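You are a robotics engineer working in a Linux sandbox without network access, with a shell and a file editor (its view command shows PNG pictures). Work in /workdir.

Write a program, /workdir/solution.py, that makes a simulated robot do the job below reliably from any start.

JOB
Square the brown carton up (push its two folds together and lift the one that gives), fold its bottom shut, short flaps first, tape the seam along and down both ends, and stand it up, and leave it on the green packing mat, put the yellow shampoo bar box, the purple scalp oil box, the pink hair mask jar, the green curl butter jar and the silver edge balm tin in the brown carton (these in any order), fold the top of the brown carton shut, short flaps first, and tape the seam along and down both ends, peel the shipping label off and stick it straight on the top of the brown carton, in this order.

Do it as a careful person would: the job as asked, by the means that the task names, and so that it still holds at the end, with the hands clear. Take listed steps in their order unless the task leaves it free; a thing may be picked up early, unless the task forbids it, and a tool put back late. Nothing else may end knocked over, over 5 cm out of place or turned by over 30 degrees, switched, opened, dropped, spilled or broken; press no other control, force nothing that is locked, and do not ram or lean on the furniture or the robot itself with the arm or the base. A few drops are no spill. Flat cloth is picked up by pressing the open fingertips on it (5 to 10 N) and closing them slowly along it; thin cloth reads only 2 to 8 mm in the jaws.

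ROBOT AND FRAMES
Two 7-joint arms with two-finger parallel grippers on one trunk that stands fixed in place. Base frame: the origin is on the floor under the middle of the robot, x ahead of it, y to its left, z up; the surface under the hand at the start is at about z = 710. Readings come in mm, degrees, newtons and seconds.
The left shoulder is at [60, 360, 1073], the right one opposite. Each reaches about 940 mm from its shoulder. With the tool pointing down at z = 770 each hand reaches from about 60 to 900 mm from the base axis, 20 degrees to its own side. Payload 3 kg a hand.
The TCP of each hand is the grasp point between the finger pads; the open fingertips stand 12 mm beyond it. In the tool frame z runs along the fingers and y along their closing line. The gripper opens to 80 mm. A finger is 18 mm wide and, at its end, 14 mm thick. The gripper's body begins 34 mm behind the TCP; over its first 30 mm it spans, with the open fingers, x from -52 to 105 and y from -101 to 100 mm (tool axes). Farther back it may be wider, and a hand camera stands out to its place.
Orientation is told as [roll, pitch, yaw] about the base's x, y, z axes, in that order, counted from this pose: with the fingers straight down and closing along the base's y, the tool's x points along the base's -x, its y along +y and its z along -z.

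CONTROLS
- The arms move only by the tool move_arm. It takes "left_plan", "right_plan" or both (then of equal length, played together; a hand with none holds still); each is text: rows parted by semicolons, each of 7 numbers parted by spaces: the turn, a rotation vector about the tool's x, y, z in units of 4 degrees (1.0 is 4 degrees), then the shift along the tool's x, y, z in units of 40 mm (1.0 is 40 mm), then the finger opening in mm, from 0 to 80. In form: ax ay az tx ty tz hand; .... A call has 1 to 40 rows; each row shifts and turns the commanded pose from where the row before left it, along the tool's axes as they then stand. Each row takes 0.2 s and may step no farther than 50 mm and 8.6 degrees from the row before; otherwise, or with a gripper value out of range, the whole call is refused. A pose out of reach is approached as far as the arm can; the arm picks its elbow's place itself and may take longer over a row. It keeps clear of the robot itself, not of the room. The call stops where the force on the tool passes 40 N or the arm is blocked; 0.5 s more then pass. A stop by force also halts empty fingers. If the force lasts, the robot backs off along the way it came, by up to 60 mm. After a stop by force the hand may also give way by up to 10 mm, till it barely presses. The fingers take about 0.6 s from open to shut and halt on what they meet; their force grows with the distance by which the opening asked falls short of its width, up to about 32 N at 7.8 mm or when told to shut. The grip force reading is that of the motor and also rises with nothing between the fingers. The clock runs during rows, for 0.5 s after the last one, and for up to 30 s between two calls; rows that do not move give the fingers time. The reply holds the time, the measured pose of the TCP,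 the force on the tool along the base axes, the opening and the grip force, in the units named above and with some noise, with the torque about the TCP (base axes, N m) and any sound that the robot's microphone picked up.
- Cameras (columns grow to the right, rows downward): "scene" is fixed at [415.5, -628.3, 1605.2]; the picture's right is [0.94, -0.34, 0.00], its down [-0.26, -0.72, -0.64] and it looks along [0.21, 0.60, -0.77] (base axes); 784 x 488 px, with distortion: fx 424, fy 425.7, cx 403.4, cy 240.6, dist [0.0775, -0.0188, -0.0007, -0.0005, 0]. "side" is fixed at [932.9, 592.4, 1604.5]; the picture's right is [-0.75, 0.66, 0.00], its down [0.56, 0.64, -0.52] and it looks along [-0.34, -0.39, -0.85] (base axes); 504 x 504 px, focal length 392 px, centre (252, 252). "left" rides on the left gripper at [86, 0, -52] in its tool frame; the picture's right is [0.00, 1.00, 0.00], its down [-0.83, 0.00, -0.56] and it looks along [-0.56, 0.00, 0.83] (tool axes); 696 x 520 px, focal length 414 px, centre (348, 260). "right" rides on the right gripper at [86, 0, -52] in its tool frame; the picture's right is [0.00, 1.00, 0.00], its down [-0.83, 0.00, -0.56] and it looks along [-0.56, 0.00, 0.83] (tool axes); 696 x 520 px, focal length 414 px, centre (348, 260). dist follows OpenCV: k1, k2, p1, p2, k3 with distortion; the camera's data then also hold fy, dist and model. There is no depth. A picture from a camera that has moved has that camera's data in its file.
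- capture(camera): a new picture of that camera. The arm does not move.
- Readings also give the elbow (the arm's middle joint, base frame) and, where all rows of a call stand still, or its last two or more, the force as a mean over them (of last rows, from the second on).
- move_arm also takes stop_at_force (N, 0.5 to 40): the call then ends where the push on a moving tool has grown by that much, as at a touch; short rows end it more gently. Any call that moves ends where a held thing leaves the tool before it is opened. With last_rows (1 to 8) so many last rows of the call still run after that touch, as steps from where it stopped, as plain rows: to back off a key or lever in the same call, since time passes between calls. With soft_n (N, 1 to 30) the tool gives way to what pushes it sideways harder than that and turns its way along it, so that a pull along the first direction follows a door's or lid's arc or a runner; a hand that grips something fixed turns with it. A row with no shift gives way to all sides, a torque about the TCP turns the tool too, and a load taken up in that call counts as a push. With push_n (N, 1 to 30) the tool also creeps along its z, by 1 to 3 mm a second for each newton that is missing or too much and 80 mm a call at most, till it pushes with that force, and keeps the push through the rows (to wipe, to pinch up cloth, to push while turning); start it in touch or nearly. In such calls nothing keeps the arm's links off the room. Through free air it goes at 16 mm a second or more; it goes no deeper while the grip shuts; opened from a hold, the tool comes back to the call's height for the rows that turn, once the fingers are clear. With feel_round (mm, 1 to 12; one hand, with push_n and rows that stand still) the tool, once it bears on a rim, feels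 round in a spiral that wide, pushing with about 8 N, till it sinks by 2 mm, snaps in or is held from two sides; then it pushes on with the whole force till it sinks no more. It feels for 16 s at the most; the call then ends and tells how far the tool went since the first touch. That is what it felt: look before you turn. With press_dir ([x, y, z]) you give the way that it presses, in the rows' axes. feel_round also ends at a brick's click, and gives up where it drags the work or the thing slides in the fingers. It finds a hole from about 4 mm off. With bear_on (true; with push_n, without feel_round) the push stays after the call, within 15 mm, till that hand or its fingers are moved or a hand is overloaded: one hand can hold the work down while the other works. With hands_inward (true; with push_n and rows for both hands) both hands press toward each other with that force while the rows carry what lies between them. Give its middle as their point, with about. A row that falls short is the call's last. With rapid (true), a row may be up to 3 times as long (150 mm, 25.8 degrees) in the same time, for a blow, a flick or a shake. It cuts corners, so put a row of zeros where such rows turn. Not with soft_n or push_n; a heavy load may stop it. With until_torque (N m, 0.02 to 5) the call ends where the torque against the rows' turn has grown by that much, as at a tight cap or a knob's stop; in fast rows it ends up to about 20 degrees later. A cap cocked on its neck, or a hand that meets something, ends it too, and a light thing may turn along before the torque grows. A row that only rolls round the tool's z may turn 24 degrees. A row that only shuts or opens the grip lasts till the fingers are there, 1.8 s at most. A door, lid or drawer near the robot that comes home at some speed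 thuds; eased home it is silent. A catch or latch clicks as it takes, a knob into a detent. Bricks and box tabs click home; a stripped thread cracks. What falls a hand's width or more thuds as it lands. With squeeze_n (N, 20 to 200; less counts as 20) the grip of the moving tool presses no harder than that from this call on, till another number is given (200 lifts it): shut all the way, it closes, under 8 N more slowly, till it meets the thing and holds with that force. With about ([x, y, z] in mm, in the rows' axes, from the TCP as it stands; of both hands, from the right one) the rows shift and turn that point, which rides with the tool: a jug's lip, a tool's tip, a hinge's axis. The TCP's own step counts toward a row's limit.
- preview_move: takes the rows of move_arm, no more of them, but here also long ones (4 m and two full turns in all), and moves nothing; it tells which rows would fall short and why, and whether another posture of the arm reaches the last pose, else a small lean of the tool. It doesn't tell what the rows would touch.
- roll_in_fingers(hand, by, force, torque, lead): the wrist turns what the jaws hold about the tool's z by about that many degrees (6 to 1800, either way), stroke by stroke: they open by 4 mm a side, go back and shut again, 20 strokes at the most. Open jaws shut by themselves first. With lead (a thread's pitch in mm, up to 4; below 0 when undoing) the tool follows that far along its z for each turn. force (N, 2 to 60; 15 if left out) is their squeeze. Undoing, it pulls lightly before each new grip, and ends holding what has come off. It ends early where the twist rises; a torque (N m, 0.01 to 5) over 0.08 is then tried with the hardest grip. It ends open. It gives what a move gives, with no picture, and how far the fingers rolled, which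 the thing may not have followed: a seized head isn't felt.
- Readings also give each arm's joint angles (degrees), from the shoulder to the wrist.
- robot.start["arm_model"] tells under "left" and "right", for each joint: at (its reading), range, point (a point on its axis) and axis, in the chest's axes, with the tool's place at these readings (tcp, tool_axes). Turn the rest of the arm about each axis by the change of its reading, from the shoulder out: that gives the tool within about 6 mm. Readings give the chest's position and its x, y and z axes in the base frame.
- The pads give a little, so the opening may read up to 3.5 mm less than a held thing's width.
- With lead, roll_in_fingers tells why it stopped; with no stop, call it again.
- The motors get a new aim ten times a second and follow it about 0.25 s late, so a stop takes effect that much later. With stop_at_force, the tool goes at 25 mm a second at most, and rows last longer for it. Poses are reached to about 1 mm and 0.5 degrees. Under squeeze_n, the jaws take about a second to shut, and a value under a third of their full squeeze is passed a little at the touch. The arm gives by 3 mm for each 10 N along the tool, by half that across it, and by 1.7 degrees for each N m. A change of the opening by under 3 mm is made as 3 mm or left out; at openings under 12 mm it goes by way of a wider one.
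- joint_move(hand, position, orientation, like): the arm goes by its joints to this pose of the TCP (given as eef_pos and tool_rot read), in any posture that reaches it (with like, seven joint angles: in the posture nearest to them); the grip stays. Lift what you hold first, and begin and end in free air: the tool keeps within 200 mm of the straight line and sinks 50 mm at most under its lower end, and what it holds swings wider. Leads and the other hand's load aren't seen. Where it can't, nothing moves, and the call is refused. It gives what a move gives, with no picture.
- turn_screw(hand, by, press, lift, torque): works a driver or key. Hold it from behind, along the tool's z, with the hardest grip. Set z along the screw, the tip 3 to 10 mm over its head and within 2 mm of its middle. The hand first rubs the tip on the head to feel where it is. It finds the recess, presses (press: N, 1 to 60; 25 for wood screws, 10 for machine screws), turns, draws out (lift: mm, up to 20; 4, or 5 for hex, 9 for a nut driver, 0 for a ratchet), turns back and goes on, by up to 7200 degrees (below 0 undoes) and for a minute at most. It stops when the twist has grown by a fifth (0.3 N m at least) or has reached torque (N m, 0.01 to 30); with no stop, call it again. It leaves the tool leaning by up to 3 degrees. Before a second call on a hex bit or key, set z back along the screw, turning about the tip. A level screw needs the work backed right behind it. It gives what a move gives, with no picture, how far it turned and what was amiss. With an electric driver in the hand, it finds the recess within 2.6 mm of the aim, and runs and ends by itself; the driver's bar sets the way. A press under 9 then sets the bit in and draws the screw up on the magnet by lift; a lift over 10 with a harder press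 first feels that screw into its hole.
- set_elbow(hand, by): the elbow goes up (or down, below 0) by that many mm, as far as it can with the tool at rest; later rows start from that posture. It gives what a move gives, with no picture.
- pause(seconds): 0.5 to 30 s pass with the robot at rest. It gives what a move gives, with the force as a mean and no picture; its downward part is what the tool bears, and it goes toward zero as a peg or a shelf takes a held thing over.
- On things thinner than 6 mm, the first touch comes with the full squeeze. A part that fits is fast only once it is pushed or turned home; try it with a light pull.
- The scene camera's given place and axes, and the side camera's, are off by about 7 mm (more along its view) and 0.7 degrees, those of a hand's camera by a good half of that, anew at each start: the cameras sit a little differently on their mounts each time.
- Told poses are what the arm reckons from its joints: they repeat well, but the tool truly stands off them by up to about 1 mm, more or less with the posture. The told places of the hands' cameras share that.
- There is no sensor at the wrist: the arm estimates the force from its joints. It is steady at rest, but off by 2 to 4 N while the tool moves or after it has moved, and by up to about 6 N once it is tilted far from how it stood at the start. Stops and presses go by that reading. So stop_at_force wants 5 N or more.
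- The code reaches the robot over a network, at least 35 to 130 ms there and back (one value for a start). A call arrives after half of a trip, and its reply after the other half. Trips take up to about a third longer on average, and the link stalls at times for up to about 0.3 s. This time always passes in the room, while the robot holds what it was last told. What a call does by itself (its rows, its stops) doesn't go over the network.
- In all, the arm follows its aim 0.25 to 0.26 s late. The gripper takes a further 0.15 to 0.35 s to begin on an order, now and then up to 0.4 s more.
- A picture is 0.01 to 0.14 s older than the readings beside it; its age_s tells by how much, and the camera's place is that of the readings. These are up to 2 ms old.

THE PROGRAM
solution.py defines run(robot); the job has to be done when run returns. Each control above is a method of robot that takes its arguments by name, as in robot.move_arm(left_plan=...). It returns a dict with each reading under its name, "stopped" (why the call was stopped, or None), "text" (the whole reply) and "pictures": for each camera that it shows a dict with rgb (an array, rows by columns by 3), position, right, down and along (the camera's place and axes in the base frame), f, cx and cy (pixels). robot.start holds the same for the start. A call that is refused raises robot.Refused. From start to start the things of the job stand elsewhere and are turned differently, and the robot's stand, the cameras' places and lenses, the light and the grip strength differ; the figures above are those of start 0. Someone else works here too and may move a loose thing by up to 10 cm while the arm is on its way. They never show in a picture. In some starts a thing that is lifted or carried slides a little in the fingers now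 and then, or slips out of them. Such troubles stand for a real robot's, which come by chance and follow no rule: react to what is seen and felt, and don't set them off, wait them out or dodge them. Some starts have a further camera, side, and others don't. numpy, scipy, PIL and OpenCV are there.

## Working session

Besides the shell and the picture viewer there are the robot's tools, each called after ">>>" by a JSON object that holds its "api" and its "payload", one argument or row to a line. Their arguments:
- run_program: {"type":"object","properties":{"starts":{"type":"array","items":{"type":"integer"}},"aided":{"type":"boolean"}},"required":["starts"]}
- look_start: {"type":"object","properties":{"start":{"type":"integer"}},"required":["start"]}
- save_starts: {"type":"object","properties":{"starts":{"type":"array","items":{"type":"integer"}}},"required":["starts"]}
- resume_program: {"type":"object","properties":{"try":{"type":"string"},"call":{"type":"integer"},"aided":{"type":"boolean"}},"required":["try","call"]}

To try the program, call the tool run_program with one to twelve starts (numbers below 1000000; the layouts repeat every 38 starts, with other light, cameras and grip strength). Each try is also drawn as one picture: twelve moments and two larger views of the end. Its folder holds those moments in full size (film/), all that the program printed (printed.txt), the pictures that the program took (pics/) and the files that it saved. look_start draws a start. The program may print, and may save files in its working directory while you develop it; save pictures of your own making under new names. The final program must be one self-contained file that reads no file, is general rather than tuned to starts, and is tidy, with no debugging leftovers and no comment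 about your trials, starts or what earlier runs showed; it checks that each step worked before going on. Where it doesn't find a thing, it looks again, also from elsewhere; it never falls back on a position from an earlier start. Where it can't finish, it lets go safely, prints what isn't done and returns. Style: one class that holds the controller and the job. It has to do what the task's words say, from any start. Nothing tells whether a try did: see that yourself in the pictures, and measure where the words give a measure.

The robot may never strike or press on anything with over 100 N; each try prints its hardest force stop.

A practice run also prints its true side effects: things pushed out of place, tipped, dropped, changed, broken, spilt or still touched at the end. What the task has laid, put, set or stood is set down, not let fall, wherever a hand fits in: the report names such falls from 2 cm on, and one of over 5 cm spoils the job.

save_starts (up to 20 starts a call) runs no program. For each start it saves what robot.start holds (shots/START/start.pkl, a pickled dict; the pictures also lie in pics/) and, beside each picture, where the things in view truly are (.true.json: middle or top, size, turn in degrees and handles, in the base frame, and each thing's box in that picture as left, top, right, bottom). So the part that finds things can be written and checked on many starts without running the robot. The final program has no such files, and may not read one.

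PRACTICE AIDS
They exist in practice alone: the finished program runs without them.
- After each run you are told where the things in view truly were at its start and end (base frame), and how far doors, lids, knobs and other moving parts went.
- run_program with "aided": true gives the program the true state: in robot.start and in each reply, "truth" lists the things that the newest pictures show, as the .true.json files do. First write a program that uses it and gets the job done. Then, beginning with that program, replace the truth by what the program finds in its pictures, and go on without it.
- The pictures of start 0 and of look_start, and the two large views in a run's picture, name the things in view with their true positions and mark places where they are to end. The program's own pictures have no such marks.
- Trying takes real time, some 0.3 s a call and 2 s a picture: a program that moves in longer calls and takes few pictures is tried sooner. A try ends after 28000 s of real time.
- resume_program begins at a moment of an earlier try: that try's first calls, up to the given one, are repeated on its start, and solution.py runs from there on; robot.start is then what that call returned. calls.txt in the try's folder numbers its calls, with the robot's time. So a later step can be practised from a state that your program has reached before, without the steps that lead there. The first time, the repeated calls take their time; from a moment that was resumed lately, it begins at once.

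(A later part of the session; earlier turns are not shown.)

```bash
cd /workdir && wc -l src/*.py && cat src/a_geo.py
```

```text
  203 src/a_geo.py
  417 src/b_vision.py
  951 src/c_job.py
    4 src/y_run.py
   70 src/z_dev.py
 1645 total
"""Erect, fill, tape and label a carton with two arms. Lengths are in mm, angles in degrees, forces in N."""
import contextlib
import itertools
import re
from types import SimpleNamespace

import cv2
import numpy as np
from scipy import ndimage
from scipy.optimize import least_squares
from scipy.spatial.transform import Rotation

HANDS = ('left', 'right')
SIDES = (1, -1)
DOWN = np.diag([-1.0, 1.0, -1.0, 1.0])
SHOULDER = np.array([60.0, 360.0, 1073.0])
EASY_JOINTS = [0, 10, 0, 120, 0, 60, 0]

TABLE, MAT = 710.0, 712.0
MAT_HALF = np.array([145.0, 200.0])

# The carton between its creases: half length, half width, wall height, flap length and board thickness.
LONG, WIDE, WALL, FLAP, BOARD = 105.0, 75.0, 101.0, 75.0, 3.5
FLAT_HALF = np.array([WALL / 2 + FLAP, LONG + WIDE])
FLUTE_PITCH = 7.6
# Height of the upper long creases over the mat, by which end is up.
CREASE = {'bottom': 176.7, 'top': 102.7}

# Its shapes: the end that is up, and how far its short and its long flaps are folded in.
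FLAT, LYING = 'flat', 'lying'
TUBE, BOTTOM_SHORTS, BOTTOM_ROOF, BOTTOM_SHUT = (('bottom', *a) for a in ((0, 0), (90, 0), (90, 52), (90, 90)))
UPRIGHT, SPREAD, OPEN_WIDE, TOP_SHORTS, TOP_ROOF, TOP_SHUT = (
    ('top', *a) for a in ((0, 0), (4, -12), (-82, -12), (62, -10), (90, 52), (90, 90)))

# Length, width (across the jaws) and height.
GOODS = {'silver tin': (50, 50, 28), 'yellow box': (68, 50, 30), 'pink jar': (52, 52, 42),
         'purple box': (90, 34, 34), 'green jar': (52, 52, 42)}
# Place along the carton, sideways tilt of the hand, and lowest height of the TCP.
SLOTS = {'silver tin': (-58, -15, 762), 'yellow box': (58, 15, 762), 'pink jar': (-3, -3, 762),
         'purple box': (-3, -3, 789), 'green jar': (56, 8, 785)}
LEAN = 13.0

inv = np.linalg.inv
norm = np.linalg.norm


def shift(x, y, z):
    T = np.eye(4)
    T[:3, 3] = x, y, z
    return T


def turn(axis, degrees):
    T = np.eye(4)
    T[:3, :3] = Rotation.from_euler(axis, degrees, degrees=True).as_matrix()
    return T


def rx(a):
    return turn('x', a)


def ry(a):
    return turn('y', a)


def rz(a):
    return turn('z', a)


def sind(a):
    return np.sin(np.radians(a))


def cosd(a):
    return np.cos(np.radians(a))


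def wrap(a, period=360):
    return (a + period / 2) % period - period / 2


def yaw_of(T):
    return np.degrees(np.arctan2(T[1, 0], T[0, 0]))


def facing(T, yaw):
    """This place of a thing with two like ends, or that place turned round: whichever is nearer to this yaw."""
    return T if abs(wrap(yaw_of(T) - yaw)) <= 90 else T @ rz(180)


def apart(A, B):
    return norm(A[:2, 3] - B[:2, 3])


def on_mat(x, y, yaw=0.0):
    return shift(x, y, MAT) @ rz(yaw)


def apply(T, points):
    return np.asarray(points, float) @ T[:3, :3].T + T[:3, 3]


def angle_between(A, B):
    return np.degrees(Rotation.from_matrix(A[:3, :3].T @ B[:3, :3]).magnitude())


def blend(A, B, t):
    T = shift(*(A[:3, 3] * (1 - t) + B[:3, 3] * t))
    T[:3, :3] = A[:3, :3] @ Rotation.from_rotvec(t * Rotation.from_matrix(A[:3, :3].T @ B[:3, :3]).as_rotvec()).as_matrix()
    return T


def raised(T, dz):
    return shift(0, 0, dz) @ T


def edgewise(side, tilt=0.0):
    """Fingers side by side along x, camera outward, the hand leaning toward its own side."""
    return rx(-side * tilt) @ rz(-side * 90) @ DOWN


def touch(point, normal, R):
    """The pose with orientation R whose leading fingertip edge lies on a surface at this point."""
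    corner = min((R[:3, :3] @ [x, 0, 12] for x in (-9, 9)), key=lambda c: c @ normal)
    return shift(*(np.asarray(point, float) - corner)) @ R


def outer_face(frame, side, half, angle, radius, tilt, gap=0.0, along=0.0):
    """Fingertips on the outside of a flap that hinges at y = side * half and is folded in by this angle."""
    normal = np.array([0, cosd(angle), sind(angle)])
    point = np.array([along, half - radius * sind(angle), radius * cosd(angle)]) + (BOARD + gap) * normal
    return frame @ rz(90 - 90 * side) @ touch(point, normal, edgewise(1, tilt))


def inner_face(frame, side, angle, gap=0.0, radius=55.0):
    """Fingertips on the inside of a short flap that is bent outward by this angle."""
    normal = np.array([0, -cosd(angle), sind(angle)])
    point = np.array([0, LONG + radius * sind(angle), radius * cosd(angle)]) + gap * normal
    return frame @ rz(90 - 90 * side) @ touch(point, normal, edgewise(1, max(angle - 90, 0) / 3))


def short_push(frame, side, angle, gap=0.0, radius=42.0):
    """One finger on a short flap, the other outside the wall, so that the flap can go deep into the carton."""
    y = LONG - radius * sind(angle) + (BOARD + gap) * cosd(angle)
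    z = radius * cosd(angle) + (BOARD + gap) * sind(angle)
    return frame @ shift(22, side * y, z) @ rx(-side * 5) @ shift(0, side * (54 if angle < 85 else 42), 12) @ DOWN


def long_pinch(frame, side, height=62.0, spread=0.0):
    """The jaws over a long flap that is bent outward by spread."""
    return frame @ rz(90 - 90 * side) @ shift(-55, WIDE + BOARD / 2, 0) @ rx(-spread) @ shift(0, 0, height) @ DOWN


def grasp(place, yaw, lean, tilt):
    return shift(*place[:3, 3]) @ rz(yaw) @ ry(lean) @ rx(tilt) @ DOWN


def wrist_allows(place, yaw):
    """Whether the left hand can turn to this yaw there."""
    return -195 < yaw - np.degrees(np.arctan2(place[1, 3] - SHOULDER[1], place[0, 3] - SHOULDER[0])) < 105


def arm_spheres(T):
    """Rough balls (x, y, z, radius) around the open left hand, its wrist and its forearm; None when out of reach."""
    hand = [(0, s * y, z, r) for s in SIDES for y, z, r in ((47, 4, 9), (48, -9, 10), (52, -22, 12))]
    hand += [(0, y, z, 22) for y in np.linspace(-81, 81, 7) for z in (-54, -92)]
    hand += [(-38, 0, -63, 18), (93, 0, -66, 21), (55, 0, -85, 14), (0, 0, -135, 46), (0, 0, -175, 48), (0, 0, -215, 52)]
    hand = np.array(hand, float)
    axis = T[:3, 2]
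    wrist = T[:3, 3] - 207 * axis
    out = wrist - SHOULDER
    out -= axis * (out @ axis)
    joint = wrist - 88 * out / norm(out)
    line = joint - SHOULDER
    reach = norm(line)
    if not 260 < reach < 716:
        return None
    line /= reach
    up = np.array([0, 0, 1.0]) - line * line[2]
    ahead = (reach ** 2 + 327 ** 2 - 393 ** 2) / (2 * reach)
    elbow = SHOULDER + ahead * line + np.sqrt(327 ** 2 - ahead ** 2) * up / norm(up)
    if (joint - elbow) @ axis < -0.35 * 393:
        return None
    arm = [np.r_[joint + t * (elbow - joint), 64] for t in (0, 0.2, 0.4, 0.6)] + [np.r_[(joint + wrist) / 2, 56]]
    return np.vstack([np.c_[apply(T, hand[:, :3]), hand[:, 3]], arm])


def clearance(spheres, frame, half):
    """Least distance from the balls to the box with this middle and these half sizes."""
    d = np.abs(apply(inv(frame), spheres[:, :3])) - half
    return (norm(np.maximum(d, 0), axis=1) + np.minimum(d.max(1), 0) - spheres[:, 3]).min()


# The tape gun in its own frame (lying, x from the handle to the roller), and that frame when it stands on its roller.
# The hand leans back until the handle lies against its camera, so that the gun cannot droop in the jaws.
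GUN_HANDLE = shift(-39, -17, 0)
GUN_GRIP = GUN_HANDLE @ DOWN @ ry(-17.5)
GUN_ROLLER = np.array([142.0, -52.0, 0.0])
GUN_UPRIGHT = np.array([[0, -1, 0, 0], [0, 0, 1, 0], [-1, 0, 0, 0], [0, 0, 0, 1.0]])

FEEDER_MIDDLE = np.array([26.0, 0.0])
FEEDER_TOP = 785.0
```

```bash
cd /workdir && sed -n 1,420p src/c_job.py
```

```text
class Packer:
    """The arm controller and the packing job. A step that fails raises RuntimeError."""

    def __init__(self, robot):
        self.robot = robot
        self.now = robot.start
        self.aim = {h: self.tool(h) for h in HANDS}
        self.jaws = {h: 80.0 for h in HANDS}
        self.sounds = []
        self.way_back = {}
        self.mounts = {h: np.eye(4) for h in HANDS}
        self.mat_views, self.views = [], []
        self.mat = self.carton = self.shape = self.gun = self.gun_home = self.label = None
        self.skew = 0.0
        self.goods, self.sizes, self.packed, self.vacated = {}, dict(GOODS), [], []

    # ------------------------------------------------------------------ controller

    def tool(self, hand):
        roll, pitch, yaw = self.now[hand + '_tool_rot']
        return shift(*self.now[hand + '_eef_pos']) @ rz(yaw) @ ry(pitch) @ rx(roll) @ DOWN

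    def force(self, hand):
        return np.array(self.now[hand + '_force'])

    def moment(self, hand):
        return np.array(self.now[hand + '_moment'])

    def opening(self, hand):
        return self.now[hand + '_opening']

    def note(self, reply):
        self.now = {**self.now, **reply}
        for line in reply['text'].splitlines():
            if line.startswith('heard:'):
                self.sounds += line[6:].replace(',', ' ').split()

    def move(self, left=None, right=None, jaws=None, step=45.0, swing=8.0, rest=0, jolts=2, **options):
        """Take the hands in step through these poses. False if the motion was stopped or fell short."""
        paths = {h: [p] if isinstance(p, np.ndarray) else list(p) for h, p in zip(HANDS, (left, right)) if p is not None}
        self.jaws.update(jaws or {})
        for h in jaws or {}:
            paths.setdefault(h, [self.aim[h]])
        poses = {h: [self.aim[h]] for h in paths}
        for k in range(max(map(len, paths.values()))):
            legs = {h: (poses[h][-1], p[min(k, len(p) - 1)]) for h, p in paths.items()}
            rows = max(max(norm(a[:3, 3] - b[:3, 3]) / step, angle_between(a, b) / swing, 0.5) for a, b in legs.values())
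            rows = int(np.ceil(rows))
            for h, (a, b) in legs.items():
                poses[h] += [blend(a, b, (i + 1) / rows) for i in range(rows)]
        for p in poses.values():
            p += [p[-1]] * rest
            count = len(p) - 1
        for first in range(0, count, 40):
            last = min(first + 40, count)
            plans = {h + '_plan': '; '.join(self.row(p[i], p[i + 1], self.jaws[h]) for i in range(first, last))
                     for h, p in poses.items()}
            self.note(self.robot.move_arm(**plans, **options))
            arrived = True
            for h, p in poses.items():
                gap = norm(self.tool(h)[:3, 3] - p[last][:3, 3])
                lost = self.now['stopped'] or 'short' in self.now['text'] or gap > 12 + 0.6 * norm(self.force(h))
                close = gap < 8 and angle_between(self.tool(h), p[last]) < 6 and not self.now['stopped']
                if lost:
                    p[last] = self.tool(h)
                self.aim[h] = p[last]
                arrived = arrived and (close or not lost)
            jolt = re.search(r'row (\d+).*passed its limit', self.now['stopped'] or '')
            if jolt and jolts and step <= 12:
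                # Meeting something hard stops even a slow move that is meant to touch it: go on at half the speed.
                remainder = {h: p[first + max(int(jolt.group(1)) - 1, 1):] for h, p in poses.items()}
                return self.move(**remainder, step=step / 2, swing=swing / 2, jolts=jolts - 1, **options)
            if not arrived:
                return False
        return True

    @staticmethod
    def row(a, b, opening):
        d = inv(a) @ b
        values = np.r_[np.degrees(Rotation.from_matrix(d[:3, :3]).as_rotvec()) / 4, d[:3, 3] / 40, opening]
        return ' '.join('%.6f' % v for v in values)

    def go(self, left=None, right=None, **options):
        if not self.move(left, right, **options):
            raise RuntimeError('a hand did not get where it was sent (%s)' % (self.now['stopped'] or 'out of reach'))

    def pair(self, pose, values=None, opening=None, **options):
        """Both hands to pose(side), or through pose(side, value) for each value."""
        paths = [pose(s) if values is None else [pose(s, v) for v in values] for s in SIDES]
        self.go(*paths, jaws=None if opening is None else dict.fromkeys(HANDS, opening), **options)

    def wait(self, seconds):
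        self.note(self.robot.pause(seconds=seconds))

    def bear_down(self, hand, pose, z, push, step=10):
        """Go to pose(z), then on up or down until the hand presses about this hard. Returns that z."""
        free = self.force(hand)[2]
        self.go(**{hand: pose(z)}, step=step, rest=2)
        for _ in range(3):
            missing = push - (self.force(hand)[2] - free)
            if abs(missing) < 0.25 * push:
                return z
            z -= np.clip(0.3 * missing, -4, 4)
            self.go(**{hand: pose(z)}, step=4, rest=2)
        if self.force(hand)[2] - free < 0.4 * push:
            raise RuntimeError('the %s hand found nothing to press on' % hand)
        return z

    def lift(self, height, hands=HANDS):
        """Straight up, until the TCPs are at least this high."""
        low = {h: raised(self.aim[h], height - self.aim[h][2, 3]) for h in hands if self.aim[h][2, 3] < height - 2}
        if low:
            self.move(**low)

    def travel(self, left=None, right=None, **options):
        """Through free air to these poses. An arm that falls short, or whose elbow has drifted, goes on by its joints."""
        self.move(left, right, **options)
        for hand, T in zip(HANDS, (left, right)):
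            joints = self.now[hand + '_joint angles']
            if T is None or (np.allclose(self.aim[hand], T) and max(abs(joints[0]), abs(joints[2])) < 50):
                continue
            angles = Rotation.from_matrix((T @ DOWN)[:3, :3]).as_euler('xyz', degrees=True)
            try:
                self.note(self.robot.joint_move(hand=hand, position=T[:3, 3].tolist(), orientation=angles.tolist(), like=EASY_JOINTS))
                self.aim[hand] = self.tool(hand)
            except self.robot.Refused:
                pass

    def set_down(self, hand, depth):
        """Lower what the hand holds until something bears it."""
        self.move(**{hand: raised(self.aim[hand], -depth)}, step=4, stop_at_force=5)

    def holds(self, hand):
        return self.jaws[hand] == 0 and self.opening(hand) > 1.5

    def put_down(self, hand, above, grip):
        """By way of the poses above, set what the hand holds down in this grasp and let go of it."""
        self.way_back.pop(hand, None)
        self.go(**{hand: [*above, raised(grip, 22)]}, step=25)
        self.move(**{hand: raised(grip, -4)}, step=5, stop_at_force=5)
        self.go(jaws={hand: min(self.opening(hand) + 30, 80)}, rest=1)
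        self.go(**{hand: [raised(grip, 45), above[-1]]})

    def draw_clear(self):
        """After trouble: put back or set down what the hands hold, open them and take them up."""
        for hand in filter(self.holds, HANDS):
            if hand in self.way_back:
                self.lift(960, [hand])
                with contextlib.suppress(RuntimeError):
                    self.put_down(hand, *self.way_back[hand])
            if self.holds(hand):
                self.set_down(hand, self.aim[hand][2, 3] - TABLE)
        self.way_back.clear()
        self.move(jaws={h: max(self.jaws[h], min(self.opening(h) + 30, 80)) for h in HANDS}, rest=1)
        self.move(*[self.aim[h] @ shift(0, 0, -30) for h in HANDS], step=15)
        self.lift(990)

    def until(self, done, action, tries=3):
        """Do a step and check it. While it is not done, do it again."""
        trouble = 'it did not come out as it should'
        for _ in range(tries):
            try:
                action()
            except RuntimeError as error:
                trouble = error
                self.draw_clear()
            if done():
                return
        raise RuntimeError(trouble)

    @staticmethod
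    def parking(side):
        return shift(480, side * 400, 1030) @ edgewise(side)

    def viewpoint(self, side, aside=0.0):
        """Beside the carton, with the camera on the line where it meets the mat."""
        x, y = self.carton[:2, 3]
        return shift(min(x - 30, 640) + aside, y + side * 235, 1030) @ edgewise(side, 14)

    def step_back(self, aside=0.0):
        self.lift(990)
        self.travel(*[self.viewpoint(s, aside) for s in SIDES], jaws=dict.fromkeys(HANDS, 80), rest=1)

    def spot(self, kind):
        """Where the carton is worked on: on the mat, as near as both arms need it."""
        x, y = self.mat
        if kind == 'flat':
            return on_mat(min(x - 5, max(x - 45, 640), 690), y)
        if kind == 'tube':
            return on_mat(min(x - 10, max(x - 60, 630), 680), np.clip(60, y - 60, y + 60), 90)
        if kind == 'across':
            return on_mat(min(x - 10, max(x - 60, 650), 695), y - 60, 90)
        x, y = min(x + 10, max(x - 33, 640), 672), max(y - 80, min(y - 20, -60))
        return on_mat(x, y, -np.clip(0.18 * (x - 640) + 0.035 * y, 0, 8.5))

    # ------------------------------------------------------------------ looking

    def picture(self, hand):
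        view = read_picture(self.robot.capture(camera=hand)['pictures'][hand], hand)
        view.pose = view.told @ self.mounts[hand]
        return view

    def look_from(self, hand, pose):
        self.lift(pose[2, 3] - 60, [hand])
        self.travel(**{hand: pose}, jaws={hand: 80}, rest=1)
        return self.picture(hand)

    def look_down(self, hand, spot):
        """A picture from over this spot, or from as near to that as the arm gets with ease."""
        shoulder = SHOULDER[:2] * [1, SIDES[HANDS.index(hand)]]
        out = np.asarray(spot) - [30, 0] - shoulder
        return self.look_from(hand, shift(*(shoulder + out * np.clip(norm(out), 330, 700) / norm(out)), 985) @ ry(16) @ DOWN)

    def tune_cameras(self, views):
        """Add these views to those in which the edges of the mat tell how the cameras sit on the hands."""
        self.mat_views += [(v, placed(self.carton, carton_parts(self.shape))) for v in views]
        for _ in range(2):
            sightings = [(v.hand, v.told, mat_edges(v, self.mat, parts)) for v, parts in self.mat_views]
            self.mat, self.mounts = calibrate(sightings, self.mat)
            for view, _ in self.mat_views:
                view.pose = view.told @ self.mounts[view.hand]

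    def survey(self):
        """Find the mat, the flat carton, the label and the tape gun."""
        views = []
        for x in (470, 600):
            outer = [shift(x, y, 1090) @ ry(14) @ DOWN for y in (430, -370)]
            for hand, y in zip(HANDS, (130, -30)):
                self.travel(*outer, rest=1)
                views += [self.picture(hand), self.look_from(hand, shift(x, y, 1090) @ ry(14) @ DOWN)]
            self.mat = find_mat(views)
            marks, self.carton = (0, None) if self.mat is None else find_flat(views, self.mat)
            if marks > 0.8:
                break
        if self.carton is None:
            raise RuntimeError('the mat is nowhere to be seen')
        self.shape = FLAT
        self.tune_cameras(views)
        self.carton = find_flat(views, self.mat)[1]
        self.travel(self.parking(1))
        self.see_gun()
        self.see_label()

    def see_carton(self, *shapes):
        """Find the carton from both sides, in the shape it had or in one of these. Returns the shape that fits best."""
        shapes = shapes or (self.shape,)
        for aside in (0, -70, 40):
            self.step_back(aside)
            self.views = [self.picture(h) for h in HANDS]
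            near = [self.carton]
            far = [on_mat(*(self.mat + d), yaw_of(self.carton) + a) for d in ((0, 0), (-80, 90), (-80, -90)) for a in (0, 45, 90, -45)]
            for starts in (near, near + far):
                fits = [(*fit_carton(self.views, self.mat, shape, starts), shape) for shape in shapes]
                misfit, place, skew, shape = min(fits, key=lambda fit: fit[0])
                if misfit < (0.045 if starts is near else 0.075):
                    self.carton, self.skew, self.shape = place, skew, shape
                    if len(self.mat_views) < 16:
                        self.tune_cameras(self.views)
                        _, self.carton, self.skew = fit_carton(self.views, self.mat, shape, [place])
                    if shape != FLAT:
                        self.carton = facing(self.carton, 45 if shape != LYING else 0)
                    return shape
        raise RuntimeError('the carton is not to be seen as it should be')

    def flaps_are(self, shape, before):
        """Whether both of the flaps in which these shapes differ, and which face the cameras, lie as in the first."""
        self.see_carton(shape, before)
        axis = int(abs(wrap(yaw_of(self.carton), 180)) < 45)
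        marks = [[flutes(self.views, self.carton, self.skew, s[0], axis, side, s[1 + axis]) for s in (shape, before)] for side in SIDES]
        self.shape = shape if all(1.2 * now > was for now, was in marks) else before
        return self.shape == shape

    def seek(self, hand, name, find, last, spots, least=1):
        """Look at a thing from above, and from other sides if that leaves doubt. If it is not where it was, try these spots."""
        for spot in ([] if last is None else [last[:2, 3]]) + spots:
            views = [self.look_down(hand, spot)]
            found = [find(views, spot)]
            if found[0][0] < 0.3:
                continue
            middle = found[0][1][:2, 3]
            if norm(middle - spot) > 60:
                views, found = [], []
            for aside in ((0, 0), (-20, 70), (-60, -50))[len(views):]:
                if len(views) >= least and found[-1][0] > 0.78:
                    break
                views.append(self.look_down(hand, middle + aside))
                found.append(find(views, middle))
            best = max(found[least - 1:], key=lambda f: f[0])
            if best[0] > 0.58:
                return best[1:]
        raise RuntimeError('the %s is nowhere to be seen' % name)

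    def beside_mat(self, side, *distances):
        return [np.array([x, self.mat[1] + side * d]) for d in distances for x in (650, 480, 800)]

    def see_gun(self):
        self.gun, = self.seek('right', 'tape gun', find_gun, self.gun, self.beside_mat(-1, 300, 480, 100), 1 + (self.gun is not None))

    def see_label(self):
        self.label, = self.seek('right', 'label', lambda views, spot: find_label(views[-1], spot), self.label, self.beside_mat(-1, 450, 300))

    def see_good(self, name):
        """Find this one of the goods, and note the others that show beside it."""
        def find(views, spot):
            found = {n: find_good(views[-1], n, spot) for n in GOODS if n not in self.packed}
            for n, (score, place, size) in found.items():
                if score > 0.7:
                    self.goods[n], self.sizes[n] = place, size
            return found[name]

        place, self.sizes[name] = self.seek('left', name, find, self.goods.get(name), self.beside_mat(1, 330, 150, 520))
        self.goods[name] = raised(place, (MAT - TABLE) * (np.abs(place[:2, 3] - self.mat) < MAT_HALF).all())

    # ------------------------------------------------------------------ erecting

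    def plan_drag(self, end):
        """Where the two hands press on the flat carton: over the mat if they can, and within easy reach."""
        carry = end @ inv(self.carton)
        stroke = yaw_of(carry)
        tips = np.array([(x, y, 0) for x in (-28, 28) for y in (-100, 100)])
        best, most = None, -np.inf
        for x, y, skew in itertools.product(range(-60, 61, 15), range(-120, 121, 15), (0, -15, 15, -30, 30)):
            start = on_mat(*apply(self.carton, [x, y, 0])[:2], skew - stroke / 2)
            if np.any(np.abs(apply(inv(self.carton) @ start, tips)[:, :2]) > FLAT_HALF - 6):
                continue
            on = (MAT_HALF - np.abs(apply(start, tips)[:, :2] - self.mat)).min()
            reach = [norm(apply(T, [0, side * 92, 0])[:2] - SHOULDER[:2] * [1, side]) for T in (start, carry @ start) for side in SIDES]
            score = min(on, 5) - 0.05 * np.hypot(x, y) - 0.15 * abs(skew) - max(max(reach) - 745, 0) - max(400 - min(reach), 0)
            if score > most:
                best, most = start, score
        return best, carry @ best

    def align_flat(self):
        """Drag the flat carton, pressed by both hands, until its folds lie left and right and its bottom faces us."""
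        def press(side, frame, height):
            return frame @ shift(0, side * 92, height + 12) @ edgewise(side, 4)

        goal = self.spot('flat')
        for _ in range(8):
            self.see_carton(FLAT)
            self.carton = max((self.carton @ rz(a) for a in (0, 180)), key=lambda T: flat_marks(self.views, T))
            error, away = wrap(-yaw_of(self.carton)), norm(self.carton[:2, 3] - goal[:2, 3])
            if abs(error) < 6 and away < 18:
                return
            target = goal @ rz(error / np.ceil(max(abs(error), 1) / 62) - error)
            start, end = self.plan_drag(target)
            self.pair(lambda s: press(s, start, 60), opening=30)
            self.pair(lambda s: press(s, start, 16), step=20)
            self.pair(lambda s: press(s, start, 7), step=4, rest=2)
            heights = {s: 7 + np.clip((self.force(h)[2] - 14) * 0.3, -4, 4) for s, h in zip(SIDES, HANDS)}
            self.pair(lambda s, t: press(s, blend(start, end, t), heights[s]), np.linspace(0, 1, 7), step=12, swing=4)
            self.pair(lambda s: press(s, end, 60), step=25)
            self.carton = target
        raise RuntimeError('the flat carton would not come into line')

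    def square_up(self):
        """Push the folds together, lift the right one, and lean the tube past square so that it springs back to square."""
        base = self.carton @ shift(0, WIDE, 0)

        def tip(side, y, z, tilt=0.0, up=0.0):
            return base @ shift(0, y, z) @ rx(-side * tilt) @ shift(0, side * 9, 12 - up) @ edgewise(side)

        def folds(side, push, rise=0.0):
            # Both hands lean left, so that they bear on the long walls and the short walls are free to swing out.
            return tip(1, LONG - push, 1.5, 8) if side > 0 else tip(-1, -LONG - 2 * WIDE + push + rise / 28, 1 + rise, -8)

        def creases(side, row):
            angle, rock, push, tilts = row[0], row[1], row[2], row[3:]
            gap = BOARD * sind(min(angle, 90)) - push
            foot = -LONG - (108 if push < 0 else np.interp(angle, [32, 130], [0, 108]))
            if side > 0:
                return tip(1, foot + 2 * LONG * cosd(rock) + gap, BOARD + 2 * LONG * sind(rock), tilts[0], 3 + min(rock, 4))
            return tip(-1, foot - 2 * WIDE * cosd(angle - rock) - gap, BOARD + 2 * WIDE * sind(angle - rock), tilts[1], 3)

        self.pair(lambda s: raised(folds(s, -9), 35), opening=40)
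        self.pair(lambda s: folds(s, -8), step=10)
        self.pair(lambda s: folds(s, 4), step=2)
        self.pair(lambda s, v: folds(s, *v), [(7, 28), (14, 28)], step=4, rest=1)
        self.pair(creases, [(15, 0, 7, 4, -5), (22, 0, 3, 0, 0), (32, 0, 1, 0, 0)], step=6, rest=1)
        if norm(self.tool('left')[:3, 3] - self.tool('right')[:3, 3]) > 373:
            self.pair(lambda s, v: folds(s, *v), [(4, 28), (4, 0), (-9, 0)], step=6)
            raise RuntimeError('the folds did not give')
        self.pair(creases, [(45, 6, 1, 5, 0), (60, 15, 1, 10, 0), (75, 25, 0, 15, 0), (90, 35, 0, 20, 0), (100, 40, 0, 24, 0),
                            (110, 45, 0, 28, 0), (120, 50, 0, 32, 0), (130, 55, 0, 36, 10), (134, 57, 0, 38, 14)], step=8)
        self.wait(4)
        self.pair(creases, [(125, 50, -1, 36, 5), (115, 42, -1, 34, 0), (108, 34, -1, 34, 0), (102, 26, -1, 34, 0),
                            (97, 18, -2, 34, 0), (93, 11, -3, 34, 0), (90, 6, -4, 34, 0)], step=9)
        self.go(shift(0, 8, 4) @ self.aim['left'], shift(0, -15, 8) @ self.aim['right'], step=5)
        self.go(shift(0, 20, 80) @ self.aim['left'], shift(0, -50, 40) @ self.aim['right'])
        self.carton = base @ shift(0, -123, 0)

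    def pinch_flap(self, hand):
        self.go(jaws={hand: 0}, rest=2)
        if not 1.5 < self.opening(hand) < 8:
            raise RuntimeError('the %s hand missed the flap' % hand)

    def stand_bottom_up(self):
        """Take the lying tube by its upper bottom flap and stand it on its top flaps."""
        middle = self.carton @ shift(0, 0, WIDE + BOARD)
        grip = shift(-108, -4, WIDE + BOARD / 2) @ rz(20) @ ry(-90) @ rz(-90) @ DOWN
        goal = self.spot('tube')
        self.go(middle @ shift(-50, 0, 80) @ grip, self.parking(-1), jaws={'left': 50})
        self.go([middle @ shift(-50, 0, 0) @ grip, middle @ grip], step=20)
        self.pinch_flap('left')
        path = []
        for angle, height in ((0, 90), (15, 125), (30, 150), (45, 158), (60, 160), (75, 152), (90, 137)):
            frame = blend(middle, goal @ rz(-90), angle / 90)
            frame[2, 3] = MAT + height
            path.append(frame @ ry(angle) @ grip)
        self.go(path, step=20, swing=5)
        self.set_down('left', 18)
        self.go(jaws={'left': 40}, rest=1)
        self.go([raised(self.aim['left'], 40), shift(-50, 20, 60) @ self.aim['left']])
        self.carton = goal

    def erect(self):
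        if self.shape == FLAT:
            self.align_flat()
            self.square_up()
```

```bash
cd /workdir && sed -n 420,700p src/c_job.py
```

```text
            self.square_up()
        else:
            self.stand_bottom_up()

    def fold_shorts(self):
        """Crease both short flaps as far in as they go, so that they stay down."""
        end = self.shape[0]
        frame = self.carton @ rz(-90) @ shift(0, 0, CREASE[end] - 4)
        deepest = {1: 158, -1: 158} if end == 'bottom' else {1: 108, -1: 135}
        angles = [0, 15, 30, 50, 70, 84, 90] + list(np.linspace(100, deepest[-1], 7))
        self.pair(lambda s: raised(short_push(frame, s, -12, 14), 90), opening=80)
        self.pair(lambda s: short_push(frame, s, -12, 14), step=25)
        self.pair(lambda s, a: short_push(frame, s, min(a, deepest[s])), angles, step=12)
        self.wait(4 if end == 'bottom' else 15)
        self.pair(lambda s, a: short_push(frame, s, min(a, deepest[s])), angles[-2:1:-1], step=15)
        self.pair(lambda s: raised(short_push(frame, s, 30), 80))

    def pinch_longs(self, spread):
        """Each hand takes one long flap. Returns the frame of the creases."""
        self.carton = facing(self.carton, 135)
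        frame = self.carton @ shift(0, 0, CREASE[self.shape[0]])
        self.pair(lambda s: long_pinch(frame, -s, 130, spread), opening=50)
        self.pair(lambda s: long_pinch(frame, -s, 62, spread), step=25)
        self.go(jaws=dict.fromkeys(HANDS, 0), rest=1)
        if not all(1.5 < self.opening(h) < 8 for h in HANDS):
            raise RuntimeError('the hands missed the long flaps')

    def swivel(self, kind, spreads):
        """Slide and turn the carton, held by both long flaps, to this spot on the mat."""
        goal, height = facing(self.spot(kind), 135), CREASE[self.shape[0]]
        self.pair(lambda s, t: long_pinch(raised(blend(self.carton, goal, t), height), -s, 62, np.interp(t, [0, 1], spreads)),
                  np.linspace(0, 1, 13)[1:])
        self.carton = goal

    def let_go_of_longs(self):
        self.go(jaws=dict.fromkeys(HANDS, 44))
        self.go(*[self.aim[h] @ shift(0, 0, -70) for h in HANDS])

    def stands(self, kind):
        goal = self.spot(kind)
        return apart(self.carton, goal) < 35 and abs(wrap(yaw_of(self.carton) - yaw_of(goal), 180)) < 14

    def bring_to(self, kind):
        """Turn the open carton to this spot, unless it stands there."""
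        def carry():
            self.pinch_longs(spread)
            self.swivel(kind, (spread, 0.0))
            self.let_go_of_longs()

        spread = 8.0 * (self.shape[2] < 0)
        if not self.stands(kind):
            self.until(lambda: self.see_carton() and self.stands(kind), carry)

    def fold_longs(self):
        """Crease the long flaps down onto the short ones. They spring back to a roof."""
        end = self.shape[0]
        frame = self.carton @ shift(0, 0, CREASE[end])
        angles = [-10, 0, 10, 20, 30, 45, 60, 75, 85, 92, 98]

        def push(side, angle, gap=0.0):
            if end == 'bottom':
                return outer_face(frame, side, WIDE, angle, 52 - angle / 12, 25, gap)
            return outer_face(frame, side, WIDE, angle, 62 - angle / 8, 35, gap, -35)

        def hold(z):
            return frame @ shift(-7, 33, z) @ rx(-12) @ shift(0, 0, 12) @ edgewise(1)

        if end == 'bottom':
            self.pair(lambda s: raised(push(s, -10, 12), 70), opening=80)
            self.pair(lambda s: push(s, -10, 12))
            self.pair(push, angles[:5], step=12)
            if max(norm(self.force(h)) for h in HANDS) > 22:
                raise RuntimeError('the long flaps jam on the short ones')
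            self.pair(push, angles[5:], step=12)
        else:
            # Over the goods the short flaps do not stay flat, so one hand holds them until a long flap covers them.
            self.go(hold(110), raised(push(-1, -15, 15), 70), jaws=dict.fromkeys(HANDS, 80))
            self.go(hold(50), push(-1, -15, 15))
            self.go(hold(-11), step=12)
            self.go(right=[push(-1, a) for a in angles], step=12)
            self.go([shift(0, 10, 0) @ hold(30), shift(0, 30, 0) @ hold(110), raised(push(1, -15, 15), 70), push(1, -15, 15)])
            self.go([push(1, a) for a in angles], step=12)
        self.wait(4)
        self.go(*[[push(s, a) for a in (90, 75, 60, 45)] + [raised(push(s, 40), 60)] for s in SIDES], step=15)

    # ------------------------------------------------------------------ taping

    def gun_grip(self, place, share=1.0):
        """The grasp on the handle, tilted left as far as the hand needs to stay over the label feeder, or a share of that."""
        def tilted(tilt):
            return place @ GUN_HANDLE @ rx(-tilt) @ inv(GUN_HANDLE) @ GUN_GRIP @ ry(1)

        for tilt in range(0, 21, 2):
            body = apply(inv(self.label) @ tilted(tilt), [(x, y, -34) for x in (-20, 20) for y in range(-101, 0, 10)])
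            if not np.any((np.abs(body[:, :2] - FEEDER_MIDDLE) < 68).all(1) & (body[:, 2] < 2)):
                break
        return tilted(tilt * share)

    def take_gun(self):
        """The place that it is first taken from is its home, to which it goes back even if it slips from the hand."""
        def grab():
            self.see_gun()
            grip = self.gun_grip(self.gun)
            self.go(right=grip @ shift(0, 0, -70), jaws={'right': 50})
            self.go(right=grip, step=20)
            self.go(jaws={'right': 0}, rest=4)
            if not self.holds('right'):
                raise RuntimeError('the hand missed the tape gun')
            if self.gun_home is None:
                self.gun_home = self.gun
            home = self.gun_grip(self.gun_home, 0.7)
            self.way_back['right'] = [shift(-30, 0, 160) @ home], home
            self.go(right=raised(grip, 40), step=15)
            if not 19 < self.opening('right') < 25:
                raise RuntimeError('the tape gun lies askew in the hand')

        self.until(lambda: self.holds('right'), grab)

    def put_gun_back(self):
        self.put_down('right', *self.way_back['right'])

    def gun_is_home(self):
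        self.see_gun()
        return apart(self.gun, self.gun_home) < 30 and angle_between(self.gun, self.gun_home) < 15

    def tidy_gun(self):
        if not self.gun_is_home():
            self.until(self.gun_is_home, lambda: (self.take_gun(), self.put_gun_back()))
        self.gun_home = None

    def tape_seam(self):
        """Run the gun up the far wall, along the seam and down the near wall, then tip it to cut the tape."""
        seam = self.carton @ shift(0, 0, CREASE[self.shape[0]]) @ rz(180)
        roller = GUN_ROLLER.copy()
        tail = -45
        last = [-135, tail, 0]

        def gun(u, z, lean=0.0):
            return seam @ shift(u, 0, z) @ GUN_UPRIGHT @ rz(lean) @ shift(*-roller) @ GUN_GRIP

        def roll(*way, step=8, rest=0):
            last[:len(way[-1])] = way[-1]
            self.go(right=[gun(*w) for w in way], step=step, swing=3, rest=rest)
            if not 19 < self.opening('right') < 27:
                raise RuntimeError('the tape gun has shifted in the hand')

        def dab(z):
            """A steady push on the far wall would only twist the gun in the jaws; a quick one makes the tape take hold."""
            rips = self.sounds.count('rip')
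            for u, up in ((-107, 0), (-103, 4)):
                roll((-125, z + up), step=25)
                roll((u, z + up), step=25)
                roll((-125, z + up), step=25)
                if self.sounds.count('rip') > rips:
                    return

        def press_near(z):
            return seam @ shift(89, 0, z) @ ry(25) @ shift(-9, 0, 12) @ rz(180) @ DOWN

        def press_far(z, aside=0.0):
            return seam @ rz(180) @ shift(35, 20 + aside, z) @ rx(-25) @ shift(0, -9, 12) @ edgewise(1)

        self.take_gun()
        self.go(press_near(80), raised(self.gun @ GUN_GRIP, 190), jaws={'left': 36}, step=30)
        self.bear_down('left', press_near, -3, 19, step=12)
        try:
            self.go(right=[shift(0, -220, 0) @ gun(-135, 0), gun(-135, tail + 5)], step=25)
            self.sounds.clear()
            for z in (tail, -30, -12):
                dab(z)
            roll((-122, 28), (-96, 28), step=15, rest=2)
            free = self.force('right')[2]
            for _ in range(3):
                roll((-94, 10), step=4, rest=2)
                missing = 9 - (self.force('right')[2] - free)
                roller[0] -= np.clip(missing / 2.2, -5, 5)
                if abs(missing) < 3:
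                    break
            roll((-70, 8, 8), (0, 8, 8), step=6)
            self.go([press_near(40), shift(0, 200, 60) @ press_near(40), press_far(70, 170)], step=25, jaws={'left': 36})
            roll((92, 8, 10), (96, 9.5, 35), step=6)
            self.go(press_far(40), jaws={'left': 80}, step=30)
            self.bear_down('left', press_far, -3, 17)
            roll((104, 9.5, 44), (115, 8, 50), (124, 2, 62), (126, -6, 78))
            roll((114, -6, 78), (109, -38, 78), step=4)
            self.sounds.clear()
            for lean in (48, 44, 40, 36):
                roll((113, -40, lean))
                if 'snap' in self.sounds:
                    break
        finally:
            u, z, lean = last
            if abs(u) > LONG and z < 9:
                self.move(right=[gun(np.sign(u) * 135, z + 2, min(lean, 48)), gun(np.sign(u) * 145, z + 20, min(lean, 48))], step=8, swing=3)
            up = [raised(self.aim['left'], 63), shift(0, 200, 123) @ self.aim['left']]
            self.move(up, [raised(self.aim['right'], 50), shift(30, -190, 0) @ gun(np.clip(u * 1.2, -130, 130), 30, min(lean, 20))], step=25)
        self.put_gun_back()

    def seam_is_taped(self):
        """Look at the seam from before and from behind the carton: the tape has to run along it and down both ends."""
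        end = self.shape[0]
        roof, shut = (end, 90, 52), (end, 90, 90)
        self.see_carton(shut, roof)
        top = self.carton @ shift(0, 0, CREASE[end])
        hand = HANDS[int(top[1, 3] < 0)]
        views, tails = list(self.views), []
        for frame, pose in ((top @ rz(180), shift(-100, 0, 100) @ ry(8)), (top, shift(-144, 0, 135) @ ry(-11))):
            views.append(self.look_from(hand, frame @ pose @ DOWN))
            tails += list(tape_shows(views[-1], frame @ shift(-LONG - BOARD, 0, 0) @ ry(90), (10, 30)))
            self.step_back()
        seam = np.any([tape_shows(v, raised(top, BOARD), range(-95, 96, 19)) for v in views], 0)
        self.shape = shut if seam.mean() > 0.5 else roof
        return seam.all() and all(tails)

    def tape(self):
        self.until(self.seam_is_taped, self.tape_seam)
        self.tidy_gun()

    # ------------------------------------------------------------------ standing it up

    def stand_upright(self):
        """Tip the carton onto the left fingers, take its upper top flap with the right, and turn it over."""
        base = self.carton
        outer, height = WIDE + BOARD, CREASE['bottom'] + BOARD / 2

        def tipped(angle):
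            return base @ shift(0, outer - 1.5, 0) @ rx(-angle) @ shift(0, 1.5 - outer, 0)

        def against(angle, point, normal, R):
            body = inv(base) @ tipped(angle)
            return base @ touch(apply(body, point), body[:3, :3] @ normal, R)

        def press(angle, gap):
            return against(angle, [0, outer - 16, height + gap], [0, 0, 1], edgewise(1, 22))

        def push(angle, gap=0.0):
            return against(angle, [0, -outer - gap, 162], [0, -1, 0], edgewise(-1, 45))

        def catch(angle, gap=0.0):
            if angle <= 50:
                return against(angle, [0, outer + gap, height - 22], [0, 1, 0], edgewise(1, 45))
            edge = apply(inv(base) @ tipped(angle), [0, outer, height])
            return base @ shift(*edge) @ edgewise(1, 45) @ shift(9, 0, 10)

        self.go(press(0, 50), raised(push(0, 40), 100), jaws=dict.fromkeys(HANDS, 80))
        self.go(press(0, 5), push(0, 10), step=25)
        free = self.force('left')[2]
        self.go(press(0, -1.5), push(0, 1), step=4, rest=2)
        gap = -1.5 + np.clip((self.force('left')[2] - free - 5) * 0.3, -3, 3)
        angles = (0, 5, 10, 15, 20)
        self.go([press(a, gap) for a in angles], [push(a, 1 - a / 20) for a in angles], step=6)
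        self.go([press(20, 40), shift(0, 130, 0) @ press(20, 40), shift(0, 40, 20) @ catch(41), catch(41)], step=25)
        self.go(right=[push(a) for a in (26, 32, 36, 39)], step=6)
        self.go(right=push(39, 50), step=20)
        self.go([catch(a) for a in (45, 50, 55, 60)], step=6)

        crease = shift(0, -WIDE - BOARD / 2, FLAP)
        grip = crease @ shift(0, 0, -61) @ ry(20) @ rx(180) @ DOWN
        held = tipped(60) @ crease @ rx(-22) @ inv(crease)
        self.go(right=[shift(0, -60, 90) @ held @ grip, held @ grip @ shift(0, 0, -60)], step=25)
        self.go(right=held @ grip, step=15)
        self.pinch_flap('right')
        self.go([shift(0, 45, 45) @ catch(60), shift(0, 110, 200) @ catch(60)], raised(self.aim['right'], 10), step=25)
        goal = self.spot('across')
        start, end = apply(held, [0, 0, 114]), goal[:3, 3] + [0, 0, 80]
        path = []
        for t in np.linspace(0, 1, 7)[1:]:
            place = start * (1 - t) + end * t + [0, 0, 55 * sind(180 * t)]
            path.append(shift(*place) @ rz(yaw_of(base) * (1 - t) + 90 * t) @ rx(-82 - 98 * t) @ shift(0, 0, -114) @ grip)
        self.go(self.parking(1), path[0], step=30)
        self.go(right=path[1:], step=20, swing=5)
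        self.set_down('right', 25)
        self.go(jaws={'right': 40}, rest=1)
        self.go(right=raised(self.aim['right'], 100))
        self.carton = goal

    # ------------------------------------------------------------------ filling

    def spread_longs(self):
        """Bend the long top flaps a little outward. The carton is turned for that, and back."""
        self.pinch_longs(0.0)
```

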